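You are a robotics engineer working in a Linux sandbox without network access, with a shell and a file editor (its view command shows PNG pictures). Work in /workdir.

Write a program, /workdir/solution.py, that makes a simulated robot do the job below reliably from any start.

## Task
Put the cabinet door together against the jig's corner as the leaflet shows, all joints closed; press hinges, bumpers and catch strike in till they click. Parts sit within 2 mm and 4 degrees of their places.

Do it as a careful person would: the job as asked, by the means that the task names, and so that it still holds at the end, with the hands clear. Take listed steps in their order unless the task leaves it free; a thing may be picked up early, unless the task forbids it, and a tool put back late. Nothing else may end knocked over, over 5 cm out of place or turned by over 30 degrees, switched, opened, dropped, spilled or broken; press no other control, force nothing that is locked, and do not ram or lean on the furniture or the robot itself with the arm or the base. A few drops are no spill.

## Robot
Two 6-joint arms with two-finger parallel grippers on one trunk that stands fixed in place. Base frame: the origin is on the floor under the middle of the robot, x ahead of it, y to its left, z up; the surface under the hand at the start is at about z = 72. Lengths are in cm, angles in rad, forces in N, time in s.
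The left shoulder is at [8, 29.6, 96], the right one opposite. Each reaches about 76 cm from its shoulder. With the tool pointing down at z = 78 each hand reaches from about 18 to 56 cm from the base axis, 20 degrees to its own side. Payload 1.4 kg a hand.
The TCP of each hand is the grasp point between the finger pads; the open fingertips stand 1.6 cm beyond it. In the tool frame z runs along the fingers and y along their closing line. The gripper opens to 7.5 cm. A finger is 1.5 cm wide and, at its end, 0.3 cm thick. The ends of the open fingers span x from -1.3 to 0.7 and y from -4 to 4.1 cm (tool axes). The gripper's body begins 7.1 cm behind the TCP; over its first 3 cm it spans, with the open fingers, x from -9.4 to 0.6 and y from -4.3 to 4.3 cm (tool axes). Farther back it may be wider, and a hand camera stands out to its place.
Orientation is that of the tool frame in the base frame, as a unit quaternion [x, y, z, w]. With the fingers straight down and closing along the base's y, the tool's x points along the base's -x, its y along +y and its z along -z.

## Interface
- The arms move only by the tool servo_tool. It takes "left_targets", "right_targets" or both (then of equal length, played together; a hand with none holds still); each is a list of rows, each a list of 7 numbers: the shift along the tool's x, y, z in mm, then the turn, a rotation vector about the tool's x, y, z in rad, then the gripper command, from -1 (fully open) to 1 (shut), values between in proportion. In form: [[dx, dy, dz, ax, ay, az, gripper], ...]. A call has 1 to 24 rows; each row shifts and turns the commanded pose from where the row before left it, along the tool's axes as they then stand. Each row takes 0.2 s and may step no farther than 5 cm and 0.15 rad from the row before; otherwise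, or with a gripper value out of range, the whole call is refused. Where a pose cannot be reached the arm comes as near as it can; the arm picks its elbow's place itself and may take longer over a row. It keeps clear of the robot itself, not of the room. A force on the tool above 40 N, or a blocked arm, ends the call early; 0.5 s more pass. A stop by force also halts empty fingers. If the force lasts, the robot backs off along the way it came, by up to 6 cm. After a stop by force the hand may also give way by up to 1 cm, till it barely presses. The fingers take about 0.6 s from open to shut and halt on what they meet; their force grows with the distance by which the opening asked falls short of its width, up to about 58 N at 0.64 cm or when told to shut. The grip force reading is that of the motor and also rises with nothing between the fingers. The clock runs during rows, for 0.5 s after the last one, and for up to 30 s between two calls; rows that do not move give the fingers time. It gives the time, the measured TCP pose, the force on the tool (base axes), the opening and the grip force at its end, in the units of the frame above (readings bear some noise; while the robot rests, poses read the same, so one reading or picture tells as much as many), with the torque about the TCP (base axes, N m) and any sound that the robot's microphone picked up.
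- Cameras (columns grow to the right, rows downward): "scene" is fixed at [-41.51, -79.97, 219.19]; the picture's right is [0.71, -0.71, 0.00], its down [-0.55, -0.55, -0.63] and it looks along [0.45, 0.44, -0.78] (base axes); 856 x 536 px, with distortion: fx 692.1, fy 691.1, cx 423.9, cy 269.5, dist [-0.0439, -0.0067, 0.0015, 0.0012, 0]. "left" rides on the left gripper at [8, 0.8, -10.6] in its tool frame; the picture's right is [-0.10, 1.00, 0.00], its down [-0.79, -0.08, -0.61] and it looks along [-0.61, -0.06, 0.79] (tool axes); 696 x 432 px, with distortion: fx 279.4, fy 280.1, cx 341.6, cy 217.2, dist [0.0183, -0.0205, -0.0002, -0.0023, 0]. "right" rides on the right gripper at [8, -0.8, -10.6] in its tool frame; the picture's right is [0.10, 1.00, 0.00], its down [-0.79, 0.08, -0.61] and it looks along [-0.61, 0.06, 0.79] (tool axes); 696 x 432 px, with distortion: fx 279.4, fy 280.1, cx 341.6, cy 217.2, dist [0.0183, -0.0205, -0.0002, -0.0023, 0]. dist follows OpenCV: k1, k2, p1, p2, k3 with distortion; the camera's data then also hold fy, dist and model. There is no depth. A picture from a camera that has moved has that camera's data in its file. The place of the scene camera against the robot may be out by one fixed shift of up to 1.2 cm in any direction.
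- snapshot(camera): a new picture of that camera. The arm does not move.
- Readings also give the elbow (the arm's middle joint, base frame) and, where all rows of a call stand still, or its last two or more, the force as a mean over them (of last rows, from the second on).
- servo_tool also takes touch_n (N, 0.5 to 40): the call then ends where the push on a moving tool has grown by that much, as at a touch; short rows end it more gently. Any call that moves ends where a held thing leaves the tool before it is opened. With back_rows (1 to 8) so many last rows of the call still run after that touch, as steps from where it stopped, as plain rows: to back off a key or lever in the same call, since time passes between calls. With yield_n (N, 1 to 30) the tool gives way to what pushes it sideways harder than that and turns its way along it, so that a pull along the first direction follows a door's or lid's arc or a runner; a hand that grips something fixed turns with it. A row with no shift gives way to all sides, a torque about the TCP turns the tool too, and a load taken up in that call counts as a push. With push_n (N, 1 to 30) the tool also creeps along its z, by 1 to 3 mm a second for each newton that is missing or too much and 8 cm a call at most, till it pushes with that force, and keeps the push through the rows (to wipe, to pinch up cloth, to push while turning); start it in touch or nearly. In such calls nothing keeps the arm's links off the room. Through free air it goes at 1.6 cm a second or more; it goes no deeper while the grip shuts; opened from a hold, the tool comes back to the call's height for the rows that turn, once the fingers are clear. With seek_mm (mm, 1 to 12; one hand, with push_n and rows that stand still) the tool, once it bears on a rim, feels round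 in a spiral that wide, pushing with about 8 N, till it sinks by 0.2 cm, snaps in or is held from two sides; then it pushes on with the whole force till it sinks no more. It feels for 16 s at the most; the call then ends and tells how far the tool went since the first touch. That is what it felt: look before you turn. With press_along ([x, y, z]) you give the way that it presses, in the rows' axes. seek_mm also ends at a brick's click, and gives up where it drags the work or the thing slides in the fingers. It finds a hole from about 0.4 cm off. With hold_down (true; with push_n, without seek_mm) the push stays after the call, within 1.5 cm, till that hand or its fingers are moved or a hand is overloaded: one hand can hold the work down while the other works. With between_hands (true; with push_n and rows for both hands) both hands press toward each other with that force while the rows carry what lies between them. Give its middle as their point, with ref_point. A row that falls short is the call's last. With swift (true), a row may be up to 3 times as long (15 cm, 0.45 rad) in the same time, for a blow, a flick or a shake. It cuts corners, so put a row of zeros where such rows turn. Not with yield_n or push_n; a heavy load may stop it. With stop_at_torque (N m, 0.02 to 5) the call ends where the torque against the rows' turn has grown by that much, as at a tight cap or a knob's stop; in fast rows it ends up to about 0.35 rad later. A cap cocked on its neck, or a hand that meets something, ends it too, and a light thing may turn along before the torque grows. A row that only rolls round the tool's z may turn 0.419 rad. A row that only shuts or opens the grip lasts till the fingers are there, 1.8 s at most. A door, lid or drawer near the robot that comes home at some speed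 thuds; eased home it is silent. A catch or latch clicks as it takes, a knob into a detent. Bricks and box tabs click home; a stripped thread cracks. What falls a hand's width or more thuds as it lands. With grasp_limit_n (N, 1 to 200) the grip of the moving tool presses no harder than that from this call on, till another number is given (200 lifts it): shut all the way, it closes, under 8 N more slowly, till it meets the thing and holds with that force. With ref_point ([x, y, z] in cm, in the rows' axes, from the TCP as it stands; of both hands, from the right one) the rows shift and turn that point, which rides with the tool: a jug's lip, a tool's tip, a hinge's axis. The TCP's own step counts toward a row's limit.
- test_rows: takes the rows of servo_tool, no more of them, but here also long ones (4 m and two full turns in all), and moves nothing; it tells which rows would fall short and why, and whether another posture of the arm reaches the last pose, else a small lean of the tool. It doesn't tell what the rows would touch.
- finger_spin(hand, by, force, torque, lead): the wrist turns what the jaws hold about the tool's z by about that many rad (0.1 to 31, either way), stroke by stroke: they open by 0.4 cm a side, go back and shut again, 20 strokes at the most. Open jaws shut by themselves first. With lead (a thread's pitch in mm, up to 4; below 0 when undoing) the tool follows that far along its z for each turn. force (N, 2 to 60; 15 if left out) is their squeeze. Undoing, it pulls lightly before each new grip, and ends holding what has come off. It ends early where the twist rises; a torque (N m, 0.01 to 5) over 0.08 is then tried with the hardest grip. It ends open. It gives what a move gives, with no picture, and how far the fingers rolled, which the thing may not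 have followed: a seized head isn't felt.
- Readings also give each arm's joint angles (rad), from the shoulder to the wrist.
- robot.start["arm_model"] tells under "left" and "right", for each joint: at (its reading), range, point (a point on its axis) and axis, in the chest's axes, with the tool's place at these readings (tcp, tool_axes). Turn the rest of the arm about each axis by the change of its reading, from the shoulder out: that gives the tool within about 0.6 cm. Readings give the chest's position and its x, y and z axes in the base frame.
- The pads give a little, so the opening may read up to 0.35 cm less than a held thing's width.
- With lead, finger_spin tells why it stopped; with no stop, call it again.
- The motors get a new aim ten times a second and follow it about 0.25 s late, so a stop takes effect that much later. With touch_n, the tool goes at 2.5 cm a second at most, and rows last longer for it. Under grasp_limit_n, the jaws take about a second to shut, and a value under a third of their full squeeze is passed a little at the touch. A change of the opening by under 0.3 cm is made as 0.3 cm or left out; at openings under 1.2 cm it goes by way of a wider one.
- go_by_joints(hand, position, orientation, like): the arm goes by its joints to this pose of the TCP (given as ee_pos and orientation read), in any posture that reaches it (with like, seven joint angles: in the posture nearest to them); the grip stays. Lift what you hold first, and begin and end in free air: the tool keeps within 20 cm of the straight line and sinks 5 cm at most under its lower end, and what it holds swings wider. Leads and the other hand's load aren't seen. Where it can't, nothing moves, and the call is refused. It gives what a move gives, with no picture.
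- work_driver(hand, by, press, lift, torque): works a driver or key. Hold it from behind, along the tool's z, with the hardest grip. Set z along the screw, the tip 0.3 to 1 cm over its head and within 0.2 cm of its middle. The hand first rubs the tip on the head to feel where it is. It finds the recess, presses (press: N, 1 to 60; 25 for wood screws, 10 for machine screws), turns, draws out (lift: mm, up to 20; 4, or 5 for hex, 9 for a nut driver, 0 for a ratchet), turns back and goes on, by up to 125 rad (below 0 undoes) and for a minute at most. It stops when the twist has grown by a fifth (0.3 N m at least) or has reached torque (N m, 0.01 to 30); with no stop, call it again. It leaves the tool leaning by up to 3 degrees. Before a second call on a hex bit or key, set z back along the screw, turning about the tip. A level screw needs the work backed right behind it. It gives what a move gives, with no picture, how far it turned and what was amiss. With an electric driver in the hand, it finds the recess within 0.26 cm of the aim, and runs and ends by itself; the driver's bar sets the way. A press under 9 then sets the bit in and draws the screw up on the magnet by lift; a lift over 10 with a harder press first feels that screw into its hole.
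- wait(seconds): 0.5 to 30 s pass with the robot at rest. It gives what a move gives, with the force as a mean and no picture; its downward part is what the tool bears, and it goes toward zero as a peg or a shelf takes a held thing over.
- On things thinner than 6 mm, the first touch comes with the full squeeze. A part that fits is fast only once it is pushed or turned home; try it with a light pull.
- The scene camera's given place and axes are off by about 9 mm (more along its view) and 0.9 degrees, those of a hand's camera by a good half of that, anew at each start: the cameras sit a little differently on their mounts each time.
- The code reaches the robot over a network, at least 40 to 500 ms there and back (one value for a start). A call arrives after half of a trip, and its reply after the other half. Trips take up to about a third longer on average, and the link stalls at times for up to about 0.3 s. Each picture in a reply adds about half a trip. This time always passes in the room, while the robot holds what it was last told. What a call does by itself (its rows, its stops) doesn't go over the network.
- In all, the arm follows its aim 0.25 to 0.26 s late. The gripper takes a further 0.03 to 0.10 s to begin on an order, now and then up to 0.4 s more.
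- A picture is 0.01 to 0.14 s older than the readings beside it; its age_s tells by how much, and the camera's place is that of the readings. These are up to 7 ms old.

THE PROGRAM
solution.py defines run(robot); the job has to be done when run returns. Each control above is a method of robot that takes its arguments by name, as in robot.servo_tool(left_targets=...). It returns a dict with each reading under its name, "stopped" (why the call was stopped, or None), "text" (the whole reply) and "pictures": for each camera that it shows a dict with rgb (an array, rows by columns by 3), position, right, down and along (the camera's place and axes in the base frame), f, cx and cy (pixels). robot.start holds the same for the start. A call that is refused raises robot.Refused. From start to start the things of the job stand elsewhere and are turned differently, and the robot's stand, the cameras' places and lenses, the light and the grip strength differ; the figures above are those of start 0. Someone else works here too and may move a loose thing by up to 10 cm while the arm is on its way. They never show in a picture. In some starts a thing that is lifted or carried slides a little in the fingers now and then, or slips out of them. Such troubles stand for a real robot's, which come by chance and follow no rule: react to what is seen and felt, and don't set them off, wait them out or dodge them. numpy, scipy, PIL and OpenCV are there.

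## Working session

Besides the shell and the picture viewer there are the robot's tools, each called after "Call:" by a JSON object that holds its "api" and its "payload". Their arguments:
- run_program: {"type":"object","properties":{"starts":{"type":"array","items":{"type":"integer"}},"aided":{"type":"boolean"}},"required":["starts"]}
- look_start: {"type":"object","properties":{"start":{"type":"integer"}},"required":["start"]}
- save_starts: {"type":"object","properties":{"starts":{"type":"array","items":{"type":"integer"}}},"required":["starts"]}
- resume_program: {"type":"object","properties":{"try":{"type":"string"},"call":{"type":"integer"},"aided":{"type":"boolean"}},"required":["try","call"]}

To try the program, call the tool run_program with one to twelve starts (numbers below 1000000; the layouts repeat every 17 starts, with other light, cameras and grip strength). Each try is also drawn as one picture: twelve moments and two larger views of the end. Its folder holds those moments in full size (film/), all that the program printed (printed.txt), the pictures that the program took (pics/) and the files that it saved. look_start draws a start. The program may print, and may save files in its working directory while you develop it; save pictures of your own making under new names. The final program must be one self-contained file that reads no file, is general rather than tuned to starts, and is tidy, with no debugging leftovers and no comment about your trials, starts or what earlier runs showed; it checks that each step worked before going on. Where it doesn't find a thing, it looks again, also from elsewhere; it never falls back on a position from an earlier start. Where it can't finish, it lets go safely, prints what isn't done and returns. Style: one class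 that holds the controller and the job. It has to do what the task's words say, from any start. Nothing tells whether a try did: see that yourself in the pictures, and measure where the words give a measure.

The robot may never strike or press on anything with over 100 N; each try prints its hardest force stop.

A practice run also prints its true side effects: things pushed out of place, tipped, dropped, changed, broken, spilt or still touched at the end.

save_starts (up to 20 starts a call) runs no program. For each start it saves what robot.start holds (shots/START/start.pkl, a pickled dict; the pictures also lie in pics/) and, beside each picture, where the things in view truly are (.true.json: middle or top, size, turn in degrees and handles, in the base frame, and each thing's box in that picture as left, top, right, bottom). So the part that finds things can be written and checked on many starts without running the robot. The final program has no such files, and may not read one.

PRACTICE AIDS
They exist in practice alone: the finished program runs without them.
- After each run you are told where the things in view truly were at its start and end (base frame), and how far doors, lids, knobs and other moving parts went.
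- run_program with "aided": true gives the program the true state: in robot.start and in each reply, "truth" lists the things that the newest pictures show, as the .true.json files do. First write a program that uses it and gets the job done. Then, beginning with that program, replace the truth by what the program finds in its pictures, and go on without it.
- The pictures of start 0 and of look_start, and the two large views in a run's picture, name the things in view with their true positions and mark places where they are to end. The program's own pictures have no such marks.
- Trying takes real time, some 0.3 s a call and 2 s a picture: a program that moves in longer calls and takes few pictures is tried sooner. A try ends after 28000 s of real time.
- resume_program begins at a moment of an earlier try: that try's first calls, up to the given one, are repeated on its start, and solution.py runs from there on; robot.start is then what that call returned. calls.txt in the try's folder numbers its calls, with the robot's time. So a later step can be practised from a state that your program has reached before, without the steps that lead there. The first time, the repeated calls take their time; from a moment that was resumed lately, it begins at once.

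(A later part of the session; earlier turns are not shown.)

```bash
cd /workdir/dev; cat src/30_find* src/40_plan*
```

```text
# ---------------------------------------------------------------- finding parts

CELL, MAP_LOW, MAP_HIGH = 0.125, np.array([-40, -90]), np.array([30, 50])


def under(relief, points):
    """What a map of the bench holds under these points."""
    cells = np.clip(np.round((points[..., :2] - MAP_LOW) / CELL).astype(int), 0, np.array(relief.shape[:2]) - 1)
    return relief[cells[..., 0], cells[..., 1]]


def overhead(views, colour, points):
    """The likeness to a material at these points, as a mean over the views; the nearer ones count more."""
    total, weights = np.zeros((2, *points.shape[:-1]), np.float32)
    for view in views:
        spots, seen = project(view, points)
        weight = 1 / ((points[seen] - np.float32(view.pose[:3, 3])) ** 2).sum(1)
        total[seen] += weight * likeness(sample(view.tones, spots[seen]), colour)
        weights[seen] += weight
    return total / (weights + 1e-5)


def footprint(image, low, cell, pieces, value=1):
    """Fills in the plan of convex pieces on a map that begins at low."""
    for piece in pieces:
        outline = cv2.convexHull(np.round((piece[:, 1::-1] - low[::-1]) / cell * 16).astype(np.int32))
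        cv2.fillConvexPoly(image, outline, value, shift=4)
    return image


def placed(kind, frame):
    return [apply(frame, piece) for piece in kind.pieces]


def standing_out(likely, plan):
    """For each place of the plan on the map, how much likelier its inside is than a band round it."""
    band = cv2.dilate(plan, np.ones((3, 3)), iterations=4) - plan
    return cv2.matchTemplate(likely, plan / plan.sum() - band / band.sum(), cv2.TM_CCORR)


def lying(kind, count):
    """The ways that a part can lie with its middle over the origin, at so many headings."""
    frames = []
    for rest in kind.rests:
        upright_and_round = len(kind.turns) > 2 and abs(rest[2, 2]) > 0.9
        centred = pose(-apply(rest, [kind.middle])[0] * (X + Y)) @ rest
        frames += list(turned(Z, np.linspace(0, 360, 1 if upright_and_round else count, False)) @ centred)
    return np.array(frames)


def proposals(kind, views, low, high, ground, count):
    """Rough poses on the ground, the best first, at which the kind's plan stands out from its surroundings."""
    radius = length(kind.points - kind.middle).max()
    cell = np.clip(radius / 25, 0.15, 0.3)
    size = int(radius / cell) + 8
    points = plane(low - size * cell, high + size * cell, cell, 0)
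    points[..., 2] = under(ground, points)
    height = 2 * kind.half[2] if kind.rims is not None else min(np.ptp(kind.points[:, 0]) / 2, 1.3)
    likely = overhead(views, kind.colour, points + np.float32(height * Z))
    likely[points[..., 2] > 3.5] = 0
    points = points[size:-size, size:-size]
    frames = lying(kind, int(8 * radius) + 4)
    best, which = np.full(points.shape[:2], -1.0), np.zeros(points.shape[:2], int)
    for index, frame in enumerate(frames):
        pieces = placed(kind, frame)[:1 if kind.rims is not None else None]
        plan = footprint(np.zeros((2 * size + 1,) * 2, np.float32), np.full(2, -size * cell), cell, pieces)
        score = standing_out(likely, plan)
        which[score > best] = index
        best = np.maximum(best, score)
    found = []
    for _ in range(count):
        at = np.unravel_index(best.argmax(), best.shape)
        found.append(pose(points[at]) @ frames[which[at]])
        best[length(points - points[at]) < max(2, np.ptp(kind.points[:, :2], axis=0).min())] = -1
    return found


def best_views(views, kind, frame, count=4):
    """The views that show the most of a part, and the largest."""
    def worth(view):
        return project(view, apply(frame, kind.points))[1].mean() ** 2 / length(view.pose[:3, 3] - frame[:3, 3])

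    return sorted(views, key=worth, reverse=True)[:count]


def masked(view, pieces):
    """The view with these convex pieces left out of what it shows clearly."""
    back = inv(view.pose)
    local = [piece for piece in (apply(back, piece) for piece in pieces) if piece[:, 2].max() > 1]
    return SimpleNamespace(**{**vars(view), "clear": paint(view.clear.copy(), view, local, 0, margin=2)})


def zoomed(view, spot, cell, size):
    """The part of a view round a spot, so many pixels either way, at about so many cm a pixel."""
    scale = length(view.pose[:3, 3] - spot) / view.lens[0, 0] / cell
    corner = size - scale * pixels(view, apply(inv(view.pose), [spot]))[0]
    warp = np.array([[scale, 0, corner[0]], [0, scale, corner[1]], [0, 0, 1]])
    tones, clear = (cv2.warpAffine(image, warp[:2], (2 * size + 1,) * 2) for image in (view.tones, view.clear))
    return SimpleNamespace(pose=view.pose, lens=warp @ view.lens, distortion=view.distortion, tones=tones, clear=clear)


def overlaps(kind, frames, shifts, views):
    """For each pose and each shift of it, from 0 to 1: how nearly the outline covers a patch of its material and no more."""
    spot = apply(frames[0], [kind.middle])[0]
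    cell = max(0.09, length(kind.points - kind.middle).max() / 22)
    size, spare = 40, int(1.5 * length(shifts).max() / cell) + 2
    total, weights = np.zeros((2, len(frames), len(shifts)))
    for view in views:
        patch = zoomed(view, spot, cell, size + spare)
        clear = patch.clear.astype(np.float32)
        likely = likeness(patch.tones, kind.colour) * clear
        at = pixels(patch, apply(inv(view.pose), spot + shifts)) - size
        for i, frame in enumerate(frames):
            inside = paint(np.zeros_like(clear), patch, placed(kind, inv(view.pose) @ frame), 1)[spare:-spare, spare:-spare]
            band = cv2.dilate(inside, np.ones((3, 3)), iterations=5) - inside
            hit, stray, seen = (cv2.matchTemplate(image, part, cv2.TM_CCORR) / (inside.sum() + 1)
                                for image, part in ((likely, inside), (likely, band), (clear, inside)))
            ratio = hit / (stray + 0.8 * seen + 0.2)
            total[i] += sample(seen * (ratio + cv2.dilate(ratio, np.ones((3, 3)))) / 2, at)
            weights[i] += sample(seen, at)
    return total / np.maximum(weights, 0.5)


def likely_poses(kind, views, guess, reach):
    """The few poses near a guess in which a piece of hardware best matches the pictures, however it lies."""
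    middle = apply(guess, [kind.middle])[0]
    spot = np.r_[middle[:2], apply(guess, kind.points)[:, 2].min()]
    frames, steps = pose(spot) @ lying(kind, 30 if kind is HINGE else 16), np.linspace(-reach, reach, 25)
    shifts = grid(steps, steps, [0])
    scores = overlaps(kind, frames, shifts, best_views(views, kind, guess, 3))
    return [pose(shifts[scores[i].argmax()]) @ frames[i] for i in np.argsort(-scores.max(1))[:4]]


def marks_seen(kind, frame, views):
    """From 0 to 1, how much darker the board's holes and groove look than the wood beside them."""
    spots, steps, normals = np.moveaxis(kind.marks, 1, 0)
    darker = [0.15]
    for view in views:
        facing = (unit(apply(inv(frame), [view.pose[:3, 3]]) - spots) * normals).sum(1) > 0.35
        pixel, seen = project(view, apply(frame, [spots, spots + steps, spots - steps]))
        dark, *beside = sample(view.tones, pixel)[..., 0] + 1.0
        darker += list((1 - dark / np.mean(beside, 0))[facing & seen.all(0)])
    return np.mean(np.clip(darker, 0, 0.4)) / 0.4


def find_jig(views):
    """The jig's pose in the frame of the views, by its dark plate."""
    best, middle = (-1, None), pose([13.25, 15.25, 0])
    for level in (71.8, 72.6, 73.4):
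        points = plane([5, -45], [80, 60], 0.3, level)
        likely = np.pad(overhead(views, PLATE, points), 80)
        for frame in turned(Z, np.arange(-30, 31, 2)) @ middle:
            plan, low = np.zeros((161, 161), np.float32), np.full(2, -24)
            footprint(plan, low, 0.3, [apply(frame, box((-26.5, 0), (-30.5, 0), (0, 0)))])
            score = standing_out(likely, footprint(plan, low, 0.3, apply(frame, STRIPS), 0))
            if score.max() > best[0]:
                best = score.max(), pose(points.reshape(-1, 3)[score.argmax()]) @ frame
    return best_fit(JIG, pose(grid(*[[-0.4, 0.4]] * 3)) @ best[1], views, loose(1, 0.6, 0, 2), 0.8)


def find_wall(views):
    """The x at which the bench ends."""
    points = plane([5, -62], [40, 30], 0.25, BENCH)
    return points[(np.percentile(overhead(views, TABLE, points), 85, axis=1) > 0.5).sum(), 0, 0]


def wall_pieces(wall):
    return [grid([wall], [y, y + 10], [BENCH, 10, 30]) for y in range(-120, 70, 10)]


def woodwork(views, things):
    """A height map of the low wooden fixtures on the bench, such as the rack that the planks lie on."""
    wood = np.uint8(overhead(views, WOOD, plane(MAP_LOW, MAP_HIGH, CELL, 0.3)) > 0.6)
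    known = footprint(np.zeros_like(wood), MAP_LOW, CELL, [piece for thing in things for piece in placed(thing.kind, thing.pose)])
    wood = cv2.morphologyEx(wood & 1 - cv2.dilate(known, np.ones((13, 13))), cv2.MORPH_OPEN, np.ones((6, 6)))
    heights = np.where(wood, 0.3, BENCH).astype(np.float32)
    racked = [apply(thing.pose, 1.1 * PLANK.points) for thing in things if thing.kind is PLANK]
    return np.maximum(heights, footprint(np.full_like(heights, BENCH), MAP_LOW, CELL, racked, BENCH + 0.1))


def clutter(views, things, wall):
    """A height map of whatever dark or metal stands on the bench: what no two pictures see past."""
    points = plane(MAP_LOW, MAP_HIGH, 2 * CELL, BENCH)
    inside = (points[..., 0] > -28) & (points[..., 0] < wall - 0.8) & (points[..., 1] < 30)
    white = [piece for thing in things if thing.kind.colour == WHITE for piece in placed(thing.kind, thing.pose)]
    verdicts = []
    for view in views:
        solid = np.maximum(likeness(view.tones, METAL), likeness(view.tones, RUBBER)) > 0.4
        verdicts.append(np.where(solid, masked(view, white + wall_pieces(wall)).clear, 2 * view.clear))
    heights = np.full(inside.shape, BENCH, np.float32)
    for level in np.arange(0.2, 12, 0.5):
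        column = np.float32(points[inside] * [1, 1, 0] + level * Z)
        votes = np.array([sample(verdict, project(view, column)[0], cv2.INTER_NEAREST) * project(view, column)[1]
                          for view, verdict in zip(views, verdicts)])
        solid, free = (votes == 1).sum(0), (votes == 2).sum(0)
        inside[inside] = (solid >= 2) & (free < np.maximum(2, solid / 3))
        heights[inside] = level + 0.5
    heights[inside] = 30
    heights[points[..., 0] > wall] = 60
    return heights.repeat(2, 0).repeat(2, 1)


def freedom_of(kind):
    """How a part's pose may differ from the way that it was taken to lie."""
    if kind.rims is None:
        return loose(0.6, 0.3, 5, 10) if kind is HINGE else loose(0.5, 0.1, 0, 15)
    return loose(0.6, 0.4, 8, 3) if kind is PLANK else loose(0.6, 0, 0, 4)


def viewing_distance(kind):
    return 18 + length(kind.points).max() / 2


def fitted(kind, guess, views, plain, freedom, reach):
    """The pose fitted from a guess, with its score: about 1 for the real thing, below 0.5 for none.

    The plain views are the same ones without what looks like the part's material but is something else.
    """
    count = 3 if kind.rims is None else 6
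    frame, score = fit_edges(kind, guess, best_views(views, kind, guess, count), freedom, reach)
    if kind.rims is None:
        score = 1.45 * score ** 0.3 * overlaps(kind, [frame], np.zeros((1, 3)), best_views(plain, kind, guess, count)).item() ** 1.5
    return frame, score


def judged(kind, guess, views, plain):
    """As fitted, but it also counts whether a board's marks are there and whether hardware lies as it mostly does."""
    frame, score = fitted(kind, guess, views, plain, freedom_of(kind), 0.5 if kind.rims is None else 0.8)
    if kind.rims is not None and len(kind.marks):
        score *= 0.55 + 0.55 * marks_seen(kind, frame, best_views(views, kind, frame, 6))
    elif kind in (BUMPER, STRIKE) and abs(frame[2, 2] - kind.rests[0, 2, 2]) > 0.5:
        score *= 0.86
    return frame, score


def exposed(thing, relief):
    """The thing's kind without those rims that lie against or under something else."""
    if thing.kind.rims is None:
        return thing.kind
    points = apply(thing.pose, thing.kind.rims[:, 0])
    return SimpleNamespace(**{**vars(thing.kind), "rims": thing.kind.rims[points[:, 2] > under(relief, points)[:, 2] + 0.1]})
# ---------------------------------------------------------------- room to move

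RADII = np.array([0, 0.125, 0.25, 0.5, 1, 2], np.float32)
ATTITUDES = aimed(0, 0, 0, *grid(np.arange(-180, 180, 15), np.arange(-45, 61, 15), np.arange(-45, 46, 15)).T)


def raise_map(heights, thing):
    """Raises a height map to the thing's upper faces."""
    for piece, faces in zip(placed(thing.kind, thing.pose), thing.kind.faces):
        first, last = (np.clip((ends[:2] - MAP_LOW) / CELL + 1, 0, heights.shape).astype(int)
                       for ends in (piece.min(0) - CELL, piece.max(0)))
        patch = heights[first[0]:last[0], first[1]:last[1]]
        faces = faces @ inv(thing.pose)
        slopes = np.where(faces[:, 2] < 0, np.minimum(faces[:, 2], -1e-3), np.maximum(faces[:, 2], 1e-3))
        places = MAP_LOW + CELL * grid(*map(np.arange, first, last))
        levels = -(places @ faces[:, :2].T + faces[:, 3] - 0.02) / slopes
        top, bottom = levels[:, slopes > 0].min(1), levels[:, slopes < 0].max(1)
        np.maximum(patch, np.where(top >= bottom, top - 0.02, BENCH).reshape(patch.shape), out=patch, casting="unsafe")


def grown(heights):
    """The height map with everything on it made wider by each of RADII."""
    discs = [cv2.getStructuringElement(cv2.MORPH_ELLIPSE, (2 * round(radius / CELL) + 1,) * 2) for radius in RADII]
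    return np.stack([cv2.dilate(heights, disc) for disc in discs], -1)


def gaps(relief, points):
    """How far points are from what the map shows. Height counts double, as it is the better known."""
    return np.minimum(RADII, 2 * (points[..., 2:].astype(np.float32) - under(relief, points))).max(-1)


def gripper_points(opening):
    """Points on the gripper and its wrist, and how many times more room than the fingertips each of them wants."""
    levels = [1.6, 1.25, 0.9, 0.3, -0.4, -1, -1.6, -2.4, -3.5, -4.7, -6]
    sections = np.column_stack([np.interp(levels, FINGER[::-1, 0], column[::-1]) for column in FINGER.T])
    points = np.concatenate([
        *finger_points(opening, sections, np.linspace(0, 1, 4)),
        grid(np.linspace(-9.4, 0.6, 5), np.linspace(-4.3, 4.3, 5), [-7.1]), box((-9.4, 0.6), (-4.3, 4.3), (-10.1, -10)),
        box((6.5, 9.8), (-2.2, 2.2), (-13, -9.3)), grid([3.5, 11], [-2, 2], [-11]),
        lathe([(4.5, -14), (4.5, -19)], WRIST[0], sides=8)])
    return points, np.interp(points[:, 2], [-7, 0], [4, 1])


def room(arm, relief, tools, opening, load=None):
    """The room round the gripper at these poses, by its tightest point; below zero if the arm cannot get there."""
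    points, wants = gripper_points(opening)
    if load is not None:
        points, wants = np.concatenate([points, load]), np.r_[wants, np.full(len(load), 2)]
    flat, points = tools.reshape(-1, 4, 4).astype(np.float32), points.astype(np.float32)
    result, reached = np.full(len(flat), -1.0), np.flatnonzero(flat[:, 2, 2] < 0.2)
    reached = reached[(gaps(relief, apply(flat[reached], points[::23])) > -2).all(1)]
    joints = joints_for(arm, flat[reached])
    reached, joints = reached[slack(joints) > 0.04], joints[slack(joints) > 0.04]
    for first in range(0, len(reached), 500):
        batch = slice(first, first + 500)
        body = off_body(apply(forward(arm.hand, joints[batch])[:, -1], points[wants > 3.9])).min(1)
        body = np.minimum(body, off_body(apply(inv(base_of(arm)) @ flat[reached[batch]], points[wants < 3.9][::5])).min(1))
        result[reached[batch]] = np.minimum((gaps(relief, apply(flat[reached[batch]], points)) / wants).min(1), body / 2)
    return result.reshape(tools.shape[:-2])


def strain(arm, tools):
    """A cost for postures near the joints' limits, across the trunk or at full stretch."""
    joints = joints_for(arm, tools)
    return 0.1 / np.maximum(slack(joints), 0.01) + 5 * (np.maximum(joints[..., 0] - 0.8, 0) + np.maximum(0.9 - joints[..., 2], 0))


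def awkwardness(arm, relief, tools, opening, hover=2.5):
    """The cost of working at these poses, coming straight down to them; infinite where that cannot be done."""
    clear = room(arm, relief, tools, opening)
    costs, fine = np.full(clear.shape, np.inf), clear > 0.1
    reached = slack(joints_for(arm, pose(hover * Z) @ tools[fine])) > 0.03
    costs[fine] = np.where(reached, 0.5 / clear[fine] + strain(arm, tools[fine]), np.inf)
    return costs


def route(arm, relief, goal, load):
    """The lowest way through free air to the goal, as poses to go to in turn."""
    def clearance(stops):
        path = np.concatenate([between(arm, *pair, np.linspace(0, 1, 25)) for pair in zip(stops, stops[1:])])
        ends = np.minimum(length(path[:, :3, 3] - stops[0][:3, 3]), length(path[:, :3, 3] - goal[:3, 3]))
        return (room(arm, relief, path, arm.opening, load) - np.minimum(0.45, 0.2 * ends - 0.3)).min()

    ways = [[arm.tool, goal]]
    for back, up in sorted(grid([0, 3, 7, 12], [0, 2, 4, 7, 11, 16]).tolist(), key=sum)[1:]:
        level = min(arm.tool[2, 3], goal[2, 3]) + up
        ways.append([arm.tool, *(pose([-back, 0, max(level - end[2, 3], 0)]) @ end for end in (arm.tool, goal)), goal])
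    return next((way for way in ways if clearance(way) >= 0), None) or max(ways, key=clearance)


# ---------------------------------------------------------------- grasps

def lowest(tools, opening=0):
    """How far the fingers reach down from the TCP."""
    return (finger_points(opening).reshape(-1, 3) @ np.swapaxes(tools[..., :3, :3], -1, -2))[..., 2].min(-1)


def board_grasps(kind, pitches):
    """Tool poses in a board's frame with the fingers on its long sides, what each costs, and the width between them."""
    depths, spans = ([0.7], [0, 1.5, 3, 8.4]) if kind is PLANK else ([0.62, 1.4], np.array([0, 0.15, 0.3]) * kind.half.max())
    flip, pitch, depth, shift = grid([0, 180], pitches, depths, np.unique([spans, np.negative(spans)])).T
    tools = aimed(0, 0, 0, flip, pitch)
    tools[:, 0, 3] = shift - apply(tools, [[-0.15, 0, 1.3]])[:, 0, 0]
    tools[:, 2, 3] = kind.half[2] - depth - lowest(tools)
    costs = np.abs(shift) / 3 + (pitch / 30) ** 2 / depth + 1 / depth
    return turned(Z, 0 if kind is RAIL else 90) @ tools, costs, 2 * kind.half[:2].min()


def arm_grasps(pitches):
    """The same for the sides of a hinge's arm."""
    flip, pitch, height, depth = grid([0, 180], pitches, [3.2, 4.4, 5.4], [0.6, 1.1]).T
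    tools = pose(0.6 * X + np.outer(height, Z)) @ aimed(0, 0, 0, flip, pitch) @ pose(np.outer(depth - 1.6, Z) + 0.2 * X)
    return tools, np.abs(height - 4.2) / 2 + 1 / depth, 1.7


def under_pads(tools, points):
    """How far inside the fingers' outline these points lie, seen along the closing line."""
    x, _, z = np.moveaxis(apply(inv(tools), points), -1, 0)
    return np.min([1.6 - z, FINGER_FRONT - x, x - np.interp(z, FINGER[::-1, 0], FINGER[::-1, 1])], 0)


def end_on(middle, headings, depths, shifts):
    """Tool poses that close along a part's axis. They come from these headings, to these depths past the axis."""
    heading, flip, depth, shift = grid(headings, [0, 180], depths, shifts).T
    return (pose(middle * Z) @ turned(Z, heading) @ turned(Y, -90) @ turned(Z, 90 + flip)
            @ pose(np.outer(depth - 1.6, Z) + np.outer(shift + 0.2, X)))


def cup_grasps(headings):
    """Grasps across the rim of a hinge's cup and the pin next to it, clear of the foot of the arm."""
    tools = end_on(-0.55, headings, np.arange(-0.9, 0.7, 0.25), np.arange(-2.25, 2.3, 0.25))
    rim_cover = under_pads(tools, lathe([(1.45, 0)], sides=48)).max(1)
    pin_cover = under_pads(tools, [[-0.95, -2.35, 0], [-0.95, 2.35, 0]]).max(1)
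    foot = -under_pads(tools, grid([0.27, 0.6, 0.95], [-0.64, 0, 0.64], [0])).max(1)
    margin = np.minimum(foot, np.maximum(rim_cover, pin_cover + 0.15) + 0.5 * np.clip(np.minimum(rim_cover, pin_cover), -0.2, 0.3))
    return tools[margin > 0.35], 2 / margin[margin > 0.35], 1.25


def head_grasps(kind, pitches):
    """The same for the round head of a bumper or the strike; the more of its side the pads cover, the better."""
    radius, height = kind.pieces[0][16, ::2]
    flip, pitch, depth, shift = grid([0, 180], pitches, [0.15, 0.3, 0.5], [-0.25, 0, 0.25]).T
    tools = pose(height / 2 * Z) @ aimed(0, 0, 0, flip, pitch) @ pose(np.outer(depth - 1.6, Z) + np.outer(shift + 0.16, X))
    cover = np.clip(0.5 + under_pads(tools, np.linspace(0, height, 9)[:, None] * Z) / 0.5, 0, 1).mean(1)
    return tools[cover > 0.55], 8 * (1 - cover[cover > 0.55]), 2 * radius


def grasps_of(kind, spacing):
    """All grasps for a kind of thing, at pitches so many degrees apart, with their costs and widths."""
    pitches = np.arange(-165, 166, spacing)
    if kind.rims is not None:
        families = [board_grasps(kind, pitches[np.abs(pitches - 5) < 52])]
    elif kind is HINGE:
        families = [arm_grasps(pitches), cup_grasps(pitches[np.abs(pitches) < 53])]
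    else:
        families = [head_grasps(kind, pitches[np.abs(pitches) < 143])]
    if kind is BUMPER:
        families.append((end_on(0.1, [0], [0.2], [-0.25, 0, 0.25]), np.tile([6, 4, 6], 2), 2))
    return [np.concatenate(part) for part in zip(*((tools, costs, np.full(len(tools), width)) for tools, costs, width in families))]


def outline(kind):
    """Points all round a thing, close enough together to check its room by."""
    if kind.rims is None:
        return kind.points[::3]
    counts = np.ceil(kind.half[:2] * 1.5).astype(int) + 1
    bottom = grid(*(np.linspace(-half, half, count) for half, count in zip(kind.half, counts)), [-kind.half[2]])
    return np.concatenate([kind.points, bottom[(np.abs(bottom[:, :2]) > kind.half[:2] - 0.01).any(1)]])
```

```bash
cd /workdir/dev; cat src/50_class*; sed -n 1,260p src/60_handle*
```

```text
# ---------------------------------------------------------------- the job

# Where the left hand looks from at first (x, y, z, yaw, pitch, lean); the right one does the same 50 cm to the right.
SURVEY = np.array([[30, 50, 86, 15, -8, 0], [45, 50, 87, 0, 25, 0], [40, 44, 86, -50, 10, 0], [30, 36, 92, -10, -20, 25],
                   [45, 28, 90, 0, 15, 0], [42, 20, 86, 40, 35, 0], [46, 12, 88, -15, 20, -20], [32, 12, 87, -65, -10, 0],
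                   [28, 22, 88, 0, -22, 0], [36, 30, 88, 65, -5, 0], [40, 38, 86, -15, 42, -15]])
SWEEP = np.array([[-15, 20, 0], [8, 20, 0], [-13, -14, 0], [8, -38, 0], [10, -54, 0], [-2, -56, 0], [-15, -54, 0]])
RAY = unit(np.array([-8, 0, 11.6]))  # in the tool's axes, the line of sight to the fingertips
SIGHT = np.array([-0.33, 0, 0.944])  # in the tool's axes, the line of sight that passes just under the fingertips
BENCH_LOW, BENCH_HIGH = np.array([-28, -67]), np.array([20, 31])


class DoorJob:
    def __init__(self, robot):
        self.robot, self.clicks = robot, 0
        self.arms = self.left, self.right = [SimpleNamespace(
            hand=hand, state=np.r_[JOINT_ERRORS.ravel(), np.zeros(12)], mount=drawn_mount(hand), bench=None, joints=None,
            drift=np.zeros(6), lead=np.zeros(6), trim=np.zeros(6), force=np.zeros(3), point=FINGERTIP, asked=FULL_OPENING,
            held=None, grasp=None, origin=None, parked=False)
            for hand in HANDS]
        self.read(robot.start)
        for arm in self.arms:
            arm.command = arm.reading
        self.things, self.anchors, self.clutter, self.wall = [], [], None, None

    # ------------------------------------------------------------ controller

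    def read(self, reply):
        """Takes in a reply. The joints' readings are coarser than the tool's, so they are worked out from that."""
        for arm in self.arms:
            hand = arm.hand
            reading = pose(reply[f"{hand}_ee_pos"], Rotation.from_quat(reply[f"{hand}_orientation"]).as_rotvec())
            by_joints = forward(hand, np.delete(reply[f"{hand}_joint angles"], 2))[-1]
            arm.reading = nudged(reading, twist_between(reading, by_joints) * np.repeat([0, 0.5], 3))
            joints = inverse(hand, arm.reading)
            if arm.joints is not None:
                arm.drift = np.clip(arm.drift + (joints - arm.joints) / 0.004, -1, 1)
            arm.joints, arm.terms = joints, error_terms(arm, joints, arm.force)
            arm.tool = true_frames(hand, arm.state, joints, arm.terms)[-1]
            arm.opening = reply[f"{hand}_opening"]
            if arm.held:
                arm.held.pose = arm.tool @ inv(arm.grasp)
        self.reply = reply
        heard = reply.get("text", "").partition("heard:")[2].partition("\n")[0]
        self.clicks += "snap" in heard or "click" in heard
        for line in reply.get("text", "").split("\n"):
            if any(word in line for word in ("sound", "click", "thud", "heard")):
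                self.note("HEARD", line, [k for k in reply if "sound" in k])

    def play(self, *moves, **options):
        """Plays paths of commanded poses, given as (arm, path); true if nothing stopped them."""
        rows = {}
        for arm, path in moves:
            steps = inv(np.concatenate([[arm.command], path[:-1]])) @ path
            grip = np.full(len(path), 1 - 2 * arm.asked / FULL_OPENING)
            rows[f"{arm.hand}_targets"] = np.column_stack([10 * steps[:, :3, 3], rotvec(steps), grip]).tolist()
        for first in range(0, len(path), 24):
            self.read(self.robot.servo_tool(**{key: part[first:first + 24] for key, part in rows.items()}, **options))
            stopped = self.reply["stopped"] or "out of reach" in self.reply["text"]
            if stopped:
                self.note("STOPPED", self.reply["stopped"], [l for l in self.reply["text"].split("\n") if "reach" in l])
                break
        for arm, path in moves:
            arm.command = path[-1]
            if stopped:
                self.anchor(arm)
        return not stopped

    def anchor(self, arm):
        """Makes the commanded pose known again after a call that was cut short, by setting it to where the tool is."""
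        arm.command, arm.lead, arm.force = arm.reading, np.zeros(6), np.zeros(3)
        try:
            self.read(self.robot.go_by_joints(
                hand=arm.hand, position=arm.reading[:3, 3].tolist(), like=list(self.reply[f"{arm.hand}_joint angles"]),
                orientation=Rotation.from_matrix(arm.reading[:3, :3]).as_quat().tolist()))
        except self.robot.Refused:
            arm.trim = np.zeros(6)

    def commands(self, arm, path, force):
        """What to command so that the tool truly follows a path and comes to exert a force: the joints are soft."""
        joints, forces = joints_for(arm, path), np.linspace(arm.force, force, len(path))
        joints -= (error_terms(arm, joints, forces)[:, 1:] * arm.state[6:18].reshape(2, 6)).sum(1)
        give = bearing(arm, forward(arm.hand, joints), forces) / STIFFNESS
        for step, target in zip(np.diff(joints, axis=0), joints[1:]):
            arm.lead = np.clip(arm.lead + 3 * step, -FRICTION, FRICTION)
            target += arm.lead + arm.trim
        arm.force = np.array(force, float)
        return forward(arm.hand, np.clip(joints + give, *LIMITS + [[0.01], [-0.01]])[1:])[:, -1]

    def move(self, *ways, pace=4.0, force=(0, 0, 0), **options):
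        """Moves each arm through its true poses, given as (arm, pose, ...), at so many cm a row; true unless stopped."""
        paths = [[arm.tool] for arm, *_ in ways]
        for leg in range(1, len(ways[0])):
            for count in itertools.count(1 + int(length((force - ways[0][0].force) * [1, 1, 0.25]))):
                parts = [between(way[0], path[-1], way[leg], eased(count)) for way, path in zip(ways, paths)]
                steps = np.concatenate([inv(part[:-1]) @ part[1:] for part in parts])
                swings = np.concatenate([np.diff(joints_for(way[0], part)[:, :4], axis=0) for way, part in zip(ways, parts)])
                turn = max(length(rotvec(steps)).max(), np.abs(swings).max())
                if length(steps[:, :3, 3]).max() <= pace and turn <= min(0.12, pace / 15) or count > 70:
                    break
            for path, part in zip(paths, parts):
                path.extend(part[1:])
        moves = [(way[0], self.commands(way[0], np.array(path), force)) for way, path in zip(ways, paths)]
        moves = [(arm, np.concatenate([path, path[[-1, -1]]])) for arm, path in moves]
        for arm, _ in moves:
            arm.parked = False
        return self.play(*((arm, reachable_steps(arm.command, path)) for arm, path in moves), **options)

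    def settle(self, arm, goal, tolerance=0.12):
        """Corrects a free arm till its tool is at the goal; returns how far off it stays."""
        for _ in range(6):
            error = twist_between(arm.tool, goal)
            if length(error * np.repeat([1, 4], 3)) < tolerance or length(error[:3]) > 1.5:
                break
            arm.trim = np.clip(arm.trim + 0.55 * (joints_for(arm, goal) - joints_for(arm, arm.tool)), -0.04, 0.04)
            self.move((arm, goal))
        return length(arm.tool[:3, 3] - goal[:3, 3])

    def set_fingers(self, opening, *arms, **options):
        for arm in arms:
            arm.asked = float(np.clip(opening, 0, FULL_OPENING))
        self.play(*((arm, np.array([arm.command] * 3)) for arm in arms), **options)

    def rest(self, arm):
        for _ in range(4):
            before = arm.reading
            self.read(self.robot.wait(seconds=0.5))
            if length(before[:3, 3] - arm.reading[:3, 3]) < 0.1:
                break
            self.note("restless", length(before[:3, 3] - arm.reading[:3, 3]))

    def snapshot(self, arm):
        """A view from a hand's camera, once the arm has come to rest."""
        self.rest(arm)
        picture = self.robot.snapshot(camera=arm.hand)["pictures"][arm.hand]
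        lens = np.array([[picture["f"], 0, picture["cx"] - 0.5], [0, picture["fy"], picture["cy"] - 0.5], [0, 0, 1]])
        view = SimpleNamespace(hand=arm.hand, rgb=picture["rgb"], lens=lens, distortion=np.array(picture["dist"], float),
                               joints=arm.joints, terms=arm.terms, opening=arm.opening, pose=arm.tool @ arm.mount)
        view.clear = clear_of_gripper(view, arm.mount)
        if arm.bench is not None:
            view.tones = toned(view.rgb, arm.bench)
        return view

    # ------------------------------------------------------------ calibration and survey

    def calibrate(self):
        """Finds each camera's mount, each arm's errors, and the jig, whose frame is the world from here on."""
        self.move((self.left, aimed(40, 40, 104, 0, 68)), (self.right, aimed(40, -25, 104, 0, 68)))
        fingers, views = ({hand: [] for hand in HANDS} for _ in range(2))
        for next_opening in (4, 0):
            for arm in self.arms:
                fingers[arm.hand].append(self.snapshot(arm))
            self.set_fingers(next_opening, *self.arms)
        for arm in self.arms:
            arm.state[18:24] = mount_from_fingers(arm.hand, fingers[arm.hand])[0]
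            arm.mount = nudged(drawn_mount(arm.hand), arm.state[18:24])
        for stand in SURVEY:
            self.move((self.left, aimed(*stand)), (self.right, aimed(*stand - [0, 50, 0, 0, 0, 0])))
            for arm in self.arms:
                views[arm.hand].append(self.snapshot(arm))
        for arm in self.arms:
            own = arm.views = views[arm.hand]
            arm.prior, arm.information = calibration(own, arm.state[18:24], 73)
            for view, camera in zip(own, modelled_cameras(own, arm.prior)[0]):
                view.pose = camera
            side = 25 * HANDS[arm.hand]
            arm.bench = bench_tone(own, plane([25, side - 30], [62, side + 30], 0.7, 72))
            for view in own:
                view.tones = toned(view.rgb, arm.bench)
            jig, share = find_jig(own)
            if share < 0.5:
                raise RuntimeError("the jig isn't seen")
            arm.prior[24:30] = np.r_[inv(jig)[:3, 3], rotvec(inv(jig))]
            arm.information[24:30, 24:30] = np.diag(np.repeat([1, 0.015], 3) ** -2)
            self.register(arm, [(JIG, np.eye(4), np.zeros((0, 6)))])

    def register(self, arm, things):
        state = registration(arm.views, arm.prior, arm.information, things)
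        arm.state, arm.mount = state[:30], nudged(drawn_mount(arm.hand), state[18:24])
        self.read(self.reply)

    def survey(self):
        """Finds all parts and whatever is in the way, and lets the boards improve the calibration."""
        views = self.left.views + self.right.views
        leaflet = best_fit(LEAFLET, pose(grid([2], [-13, -11.5, -10], [BENCH])), views, loose(0.3, 0, 0, 1), 1)[0]
        self.things, self.wall = [thing_at(JIG, np.eye(4)), thing_at(LEAFLET, leaflet)], find_wall(views)
        self.anchors = self.things[:1]
        self.clutter = np.full(np.round((MAP_HIGH - MAP_LOW) / CELL).astype(int), BENCH, np.float32)
        for kind in (*BOARDS, BLOCK):
            frame, score = self.spot(kind, views, BENCH_LOW, BENCH_HIGH, 3)[0]
            if score > 0.4:
                self.things.append(thing_at(kind, frame))
        for arm in self.arms:
            near = [thing for thing in self.things[2:] if (thing.pose[1, 3] > 0) == (arm is self.left)]
            self.register(arm, [(JIG, np.eye(4), np.zeros((0, 6)))] + [
                (thing.kind, thing.pose, freedom_of(thing.kind)) for thing in near])
        self.clutter = clutter(views, self.things, self.wall)
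        views += self.sweep()
        for kind in (*BOARDS, *HARDWARE):
            if len(self.all(kind)) < (*BOARDS, *HARDWARE).count(kind):
                self.things.append(self.find(kind, views, BENCH_LOW, BENCH_HIGH) or self.search(kind))
                self.unclutter(self.things[-1])
        self.clutter = np.maximum(self.clutter, woodwork(views, self.things))

    def others(self, *without):
        return [thing for thing in self.things if not any(thing is other for other in without)]

    def all(self, kind):
        return [thing for thing in self.things if thing.kind is kind]

    def unclutter(self, thing):
        """Forgets the clutter round a thing, as it was the thing itself."""
        near = footprint(np.zeros(self.clutter.shape, np.uint8), MAP_LOW, CELL, [apply(thing.pose, thing.kind.points)])
        near = cv2.distanceTransform(1 - near, cv2.DIST_L2, 3) * CELL < (3 if thing.kind is HINGE else 2)
        self.clutter[near & (self.clutter < top_of(thing) + 2.2)] = BENCH

    def sweep(self, distance=27):
        """Pictures of the whole bench from above."""
        return [view for spot in SWEEP for view in self.look(spot + np.zeros(3), distance)]

    def plain(self, kind, views, *without):
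        """The views without the known things that could be taken for one of this kind."""
        alike = [thing for thing in self.others(*without) if thing.kind.colour in LOOK_ALIKE[kind.colour]]
        pieces = [piece for thing in alike for piece in placed(thing.kind, thing.pose)]
        pieces += FENCES if kind.colour == WOOD else wall_pieces(self.wall) if kind.colour != RUBBER else []
        return [masked(view, pieces) for view in views]

    def spot(self, kind, views, low, high, count):
        """Poses within these bounds at which the views seem to show a new thing of this kind, with their scores, the best first."""
        plain, fits = self.plain(kind, views), []
        ground = self.heights(self.things[:2] if kind.rims is not None else [thing for thing in self.things if thing.kind.rims is not None])
        if kind is not HINGE:
            ground = np.where(self.clutter > 3.5, self.clutter, np.maximum(ground, 0.2 if kind is PLANK else BENCH))
        for guess in proposals(kind, plain, low, high, ground, count):
            if kind.rims is None:
                guesses = likely_poses(kind, plain, guess, 2.5 if kind is HINGE else 1)
            else:
                guesses = guess @ turned(Z, [0, 180][:2 // len(kind.turns)])
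            fits.append(max((judged(kind, guess, views, plain) for guess in guesses), key=lambda fit: fit[1]))
        return sorted(fits, key=lambda fit: -fit[1])

    def find(self, kind, views, low, high):
        """A new thing of this kind within these bounds, or None. What the views leave in doubt gets a closer look."""
        best, least = None, 0.55
        for frame, score in self.spot(kind, views, low, high, 4):
            self.note("find", kind.name, round(score, 2), frame[:3, 3], frame[:3, 2])
            if 0.3 < score < 0.66 and least < 0.6:
                middle = apply(frame, [kind.middle])[0]
                frame, score = self.spot(kind, self.look(middle, viewing_distance(kind), 2), middle[:2] - 3, middle[:2] + 3, 1)[0]
                self.note(" close", round(score, 2), frame[:3, 3], frame[:3, 2])
            if score > least:
                best, least = thing_at(kind, frame), score
        return best

    def search(self, kind):
        for distance in (32, 24):
            thing = self.find(kind, self.sweep(distance), BENCH_LOW, BENCH_HIGH)
            if thing:
                return thing
        raise RuntimeError(f"no {kind.name} is seen")

    def find_again(self, thing):
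        """Looks for a thing round where it was last, then all over the bench."""
        middle = apply(thing.pose, [thing.kind.middle])[0] * [1, 1, 0] + Z
        views = self.look(middle, viewing_distance(thing.kind) + 2, 2)
        others = self.things = self.others(thing)
        try:
            low, high = np.maximum(middle[:2] - 13, BENCH_LOW), np.minimum(middle[:2] + 13, BENCH_HIGH)
            thing.pose = (self.find(thing.kind, views, low, high) or self.search(thing.kind)).pose
        finally:
            self.things = [*others, thing]

    # ------------------------------------------------------------ moving about and looking

    def heights(self, things):
        heights = np.full_like(self.clutter, BENCH)
        for thing in things:
            raise_map(heights, thing)
        return heights

    def relief(self, *without):
        """The height map of the bench, as grown() gives it, without these things and those in the hands."""
        return grown(np.maximum(self.clutter, self.heights(self.others(*without, self.left.held, self.right.held))))

    def travel(self, arm, goal):
        """Takes a hand through free air to a pose, with the other one out of its way."""
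        other = self.right if arm is self.left else self.left
        if not other.parked:
            self.park(other)
        self.go(arm, goal)

    def go(self, arm, goal):
        load = apply(inv(arm.grasp), outline(arm.held.kind)) if arm.held else None
        arm.trim = arm.trim / 2
        if not self.move((arm, *route(arm, self.relief(), goal, load)[1:]), pace=2.5 if arm.held else 4):
            raise RuntimeError(f"the {arm.hand} hand was {self.reply['stopped']}")

    def look(self, point, distance, count=1):
        """Pictures of a point from about this distance, from as steeply above as can be, each from another side."""
        relief, views = self.relief(), []
        attitudes, distances = np.tile(ATTITUDES, (2, 1, 1)), np.repeat([distance, distance + 7], len(ATTITUDES))
        stands = pose(point) @ attitudes @ pose(-np.array([8, 0, -10.6]) - np.outer(distances, SIGHT))
        sights = apply(attitudes, [SIGHT])[:, 0]
        rays_back = point + 0.5 * Z - sights[:, None] * np.arange(1, 12)[:, None]
        costs = 8 * (1 + sights[:, 2]) + distances / 3 + 3 * (under(relief, rays_back)[..., 0] > rays_back[..., 2]).any(1)
        costs = np.where(stands[:, 2, 3] > 6, costs, np.inf)
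        costs = costs + [np.where(room(arm, relief, stands, arm.opening) > 0.45, strain(arm, stands), np.inf) for arm in self.arms]
        for _ in range(count):
            effort = [np.abs(joints_for(arm, stands) - arm.joints).max(1) / 2 + arm.parked for arm in self.arms]
            side, best = np.unravel_index((costs + effort).argmin(), costs.shape)
            if np.isinf(costs[side, best]):
                break
            self.travel(self.arms[side], stands[best])
            views.append(self.snapshot(self.arms[side]))
            costs += 6 * np.exp(-(length(sights - sights[best]) / 0.5) ** 2)
        return views

    def refit(self, thing, views, freedom, reach=0.6):
        """The pose near a thing's own that new pictures show it at, or None if it isn't there."""
        kind = exposed(thing, self.relief(thing))
        if kind.rims is not None:
            hardware = [piece for other in self.things if other.kind.rims is None for piece in placed(other.kind, other.pose)]
            views = [masked(view, hardware) for view in views]
        frame, score = fitted(kind, thing.pose, views, self.plain(kind, views, thing), freedom, reach)
        self.note("  fit", thing.kind.name, round(score, 2), twist_between(thing.pose, frame), frame[:3, 3])
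        return frame if score > (0.28 if kind.rims is None else 0.42) else None

    def confirm(self, thing, views, freedom=None, reach=0.6):
        """Updates a thing's pose from new pictures; true if it is there."""
        if freedom is None:
            freedom = loose(0.6, 0, 0, 4 if thing.kind.rims is not None else 10 * (abs(thing.pose[2, 2]) < 0.9 or thing.kind is HINGE))
        frame = self.refit(thing, views, freedom, reach)
        if frame is not None:
            shift_to(thing, frame)
        return frame is not None

    def correction(self, view, spot):
        """The small move that puts a view right, by what it shows round a spot of the jig and of the boards fast in it."""
        rims = []
        for thing in self.anchors:
            points, directions = np.moveaxis(exposed(thing, self.relief(thing)).rims, 1, 0)
            rims.append(np.stack([apply(thing.pose, points) - spot, directions @ thing.pose[:3, :3].T], 1))
        hiding = [piece for thing in self.others(*self.anchors) for piece in placed(thing.kind, thing.pose)]
        frame, share = fit_edges(SimpleNamespace(colour=WOOD, rims=np.concatenate(rims)), pose(spot), [masked(view, hiding)],
                                 loose(0.2, 0.25, 0.4, 0.4), 0.5)
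        self.note("  anchor %.2f" % share, twist_between(pose(spot), frame) * np.repeat([1, 57], 3))
        return pose(spot) @ inv(frame) if share > 0.35 else np.eye(4)

    def gauge(self, thing, arm):
        """Measures where a board lies in the jig, from where the hand is or else from above."""
        for reach in (0.6, 1.5):
            views = [self.snapshot(arm)] if reach < 1 else self.look(thing.pose[:3, 3], 24, 2)
            for view in views:
                view.pose = self.correction(view, thing.pose[:3, 3]) @ view.pose
            if self.confirm(thing, views, reach=reach):
                return
        raise RuntimeError(f"the {thing.kind.name} isn't where it was")

    def note(self, *words):
        print(f"[{self.reply['time']:.0f}]", *words)

    # ------------------------------------------------------------ carrying

    def stages(self, thing, relief):
        """Poses at which the thing could be put down for a new grip: on flat, free places that both hands reach."""
        radius = length(thing.kind.points[:, :2]).max()
        frames = turned(Z, np.arange(0, 360, 30))[:, None] @ thing.kind.rests
        places = grid(np.arange(-24, 0, 2.5), np.arange(-55, 26, 2.5), [0])
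        places[:, 2] = under(relief, places)[:, 0]
        flat = np.isclose(places[:, 2], BENCH, atol=0.01) | np.isclose(places[:, 2], 0, atol=0.01)
        places = places[flat & (under(relief, places)[:, 5] < places[:, 2] + 0.7)]
        poses = (pose(places)[:, None, None] @ frames).reshape(len(places), -1, 4, 4)
        ground = under(relief, apply(poses, outline(thing.kind))) - places[:, 2, None, None, None]
        fits = (ground[..., 3].max(-1) < 0.05) & (ground[..., 0].min(-1) > -0.05) & (apply(poses, thing.kind.points)[..., 0].min(-1) > -29)
        if thing.kind.rims is None:
            fits &= ~near_jig(apply(poses, thing.kind.points[::3]), 2.5)
        chosen, worth = [], fits.mean(1) - 0.01 * length(places - [-16, -18, 0])
        for _ in range(6):
            best = worth.argmax()
            chosen.append(poses[best][fits[best]])
            worth[length(places - places[best]) < max(9, radius)] = -9
        return np.concatenate(chosen)

    def plan(self, thing, goals, penalties, aside=False, skews=(0,), spacing=7.5):
        """The first step of the cheapest way to one of the goals: the hand, its grasp and opening, and where to let go.

        A thing that is to go aside, or is taken askew by one of these angles about the vertical, is only laid down again.
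        """
        kind, (grasps, costs, widths) = thing.kind, grasps_of(thing.kind, spacing)
        relief, around = self.relief(thing), self.relief()
        turns, blind = kind.turns, 6 if kind is HINGE else 14
        goals, penalties = (goals[:, None] @ turns).reshape(-1, 4, 4), np.repeat(penalties, len(turns))

        def holding(frames, relief, spare, blindness=0):
            tools = frames[:, None] @ grasps
            efforts = np.full((2, *tools.shape[:2]), np.inf)
            for (arm, effort), width in itertools.product(zip(self.arms, efforts), np.unique(widths)):
                level = (widths == width) & (np.abs(tools[..., 2, 1]) < 0.3)
                effort[level] = awkwardness(arm, relief, tools[level], min(width + spare, FULL_OPENING))
            return efforts + blindness * (kind.rims is None) * (1 + tools[..., 2, :3] @ RAY) ** 2

        def taking(skew):
            pivot = pose(apply(thing.pose, [4.4 * Z if kind is HINGE else kind.middle])[0])
            starts = pivot @ turned(Z, skew) @ inv(pivot) @ thing.pose @ turns
            spares = np.array([0.6, 1.1, 1.9]) + abs(skew) * length(kind.points).max() ** 0.5 / 42
            extra = 30 * (starts[:, None] @ grasps)[..., 2, 1] ** 2 + abs(skew) / 8 + costs
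            extra = np.where(np.isinf(holding(starts, relief, 0)) | (widths < 1.3) & (skew != 0), np.inf, extra)
            return np.stack([holding(starts, around, spare, blind) + extra for spare in spares], 1), starts, spares, skew

        takes, starts, spares, skew = min(map(taking, skews), key=lambda way: way[0].min())
        first = takes.min((1, 2))
        if np.isinf(first.min()):
            return None
        stops, remaining, holds = goals, penalties, holding(goals, relief, 0.35, 4)
        if kind.rims is None:
            holds += (12 if kind is HINGE else 24) * (1 + (goals[:, None] @ grasps)[..., 2, 2])
        if aside or skew or (first[:, None] + holds + remaining[:, None]).min() > 17:
            stages = self.stages(thing, relief)
            between_holds = holding(stages, relief, 1.1, 1)
            stops, holds = np.concatenate([goals, stages]), np.concatenate([holds, between_holds], 1)
            retakes = between_holds + blind * (kind.rims is None) * (1 + (stages[:, None] @ grasps)[..., 2, :3] @ RAY) ** 2 + costs + 8
            remaining = np.r_[penalties, np.full(len(stages), np.inf)]
            for _ in range(3):
                remaining[len(goals):] = (retakes + (holds + remaining[:, None]).min(1)[:, None]).min((0, 2))
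            remaining[:len(goals)] += np.inf if aside or skew else 0
            remaining[(skew != 0) & (np.abs(stops[:, 2, 2] - thing.pose[2, 2]) > 0.3)] = np.inf
        total = first[:, None] + holds + remaining[:, None]
        side, stop, grasp = np.unravel_index(total.argmin(), total.shape)
        spare, start = np.unravel_index(takes[side, :, :, grasp].argmin(), takes.shape[1:3])
        self.note("plan", kind.name, self.arms[side].hand[0], "%.1f = %.1f+%.1f+%.1f+%.1f" % (total.min(), first[side, grasp] - costs[grasp], costs[grasp], holds[side, stop, grasp], remaining[stop]), "GOAL" if stop < len(goals) else "stage", stops[stop][:3, 3].round(1), stops[stop][2, 2].round(1),
                  "z", (starts[start] @ grasps[grasp])[:3, 2].round(2), (stops[stop] @ grasps[grasp])[:3, 2].round(2), "cam", (starts[start] @ grasps[grasp])[2, 0].round(1), (stops[stop] @ grasps[grasp])[2, 0].round(1), "w", widths[grasp], spares[spare].round(1), "SKEW %d" % skew if skew else "")
        if np.isinf(total.min()):
            return None
        return SimpleNamespace(arm=self.arms[side], take=inv(thing.pose) @ starts[start] @ grasps[grasp], grasp=grasps[grasp],
                               width=widths[grasp], opening=widths[grasp] + spares[spare], askew=skew != 0,
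                               release=stops[stop], last=stop < len(goals), cost=total.min())

    def descend(self, arm, goal, height):
        """Brings the tool straight down to the goal, correcting it at this height; returns how far off it stays."""
        self.move((arm, pose(height * Z) @ goal), pace=1)
```

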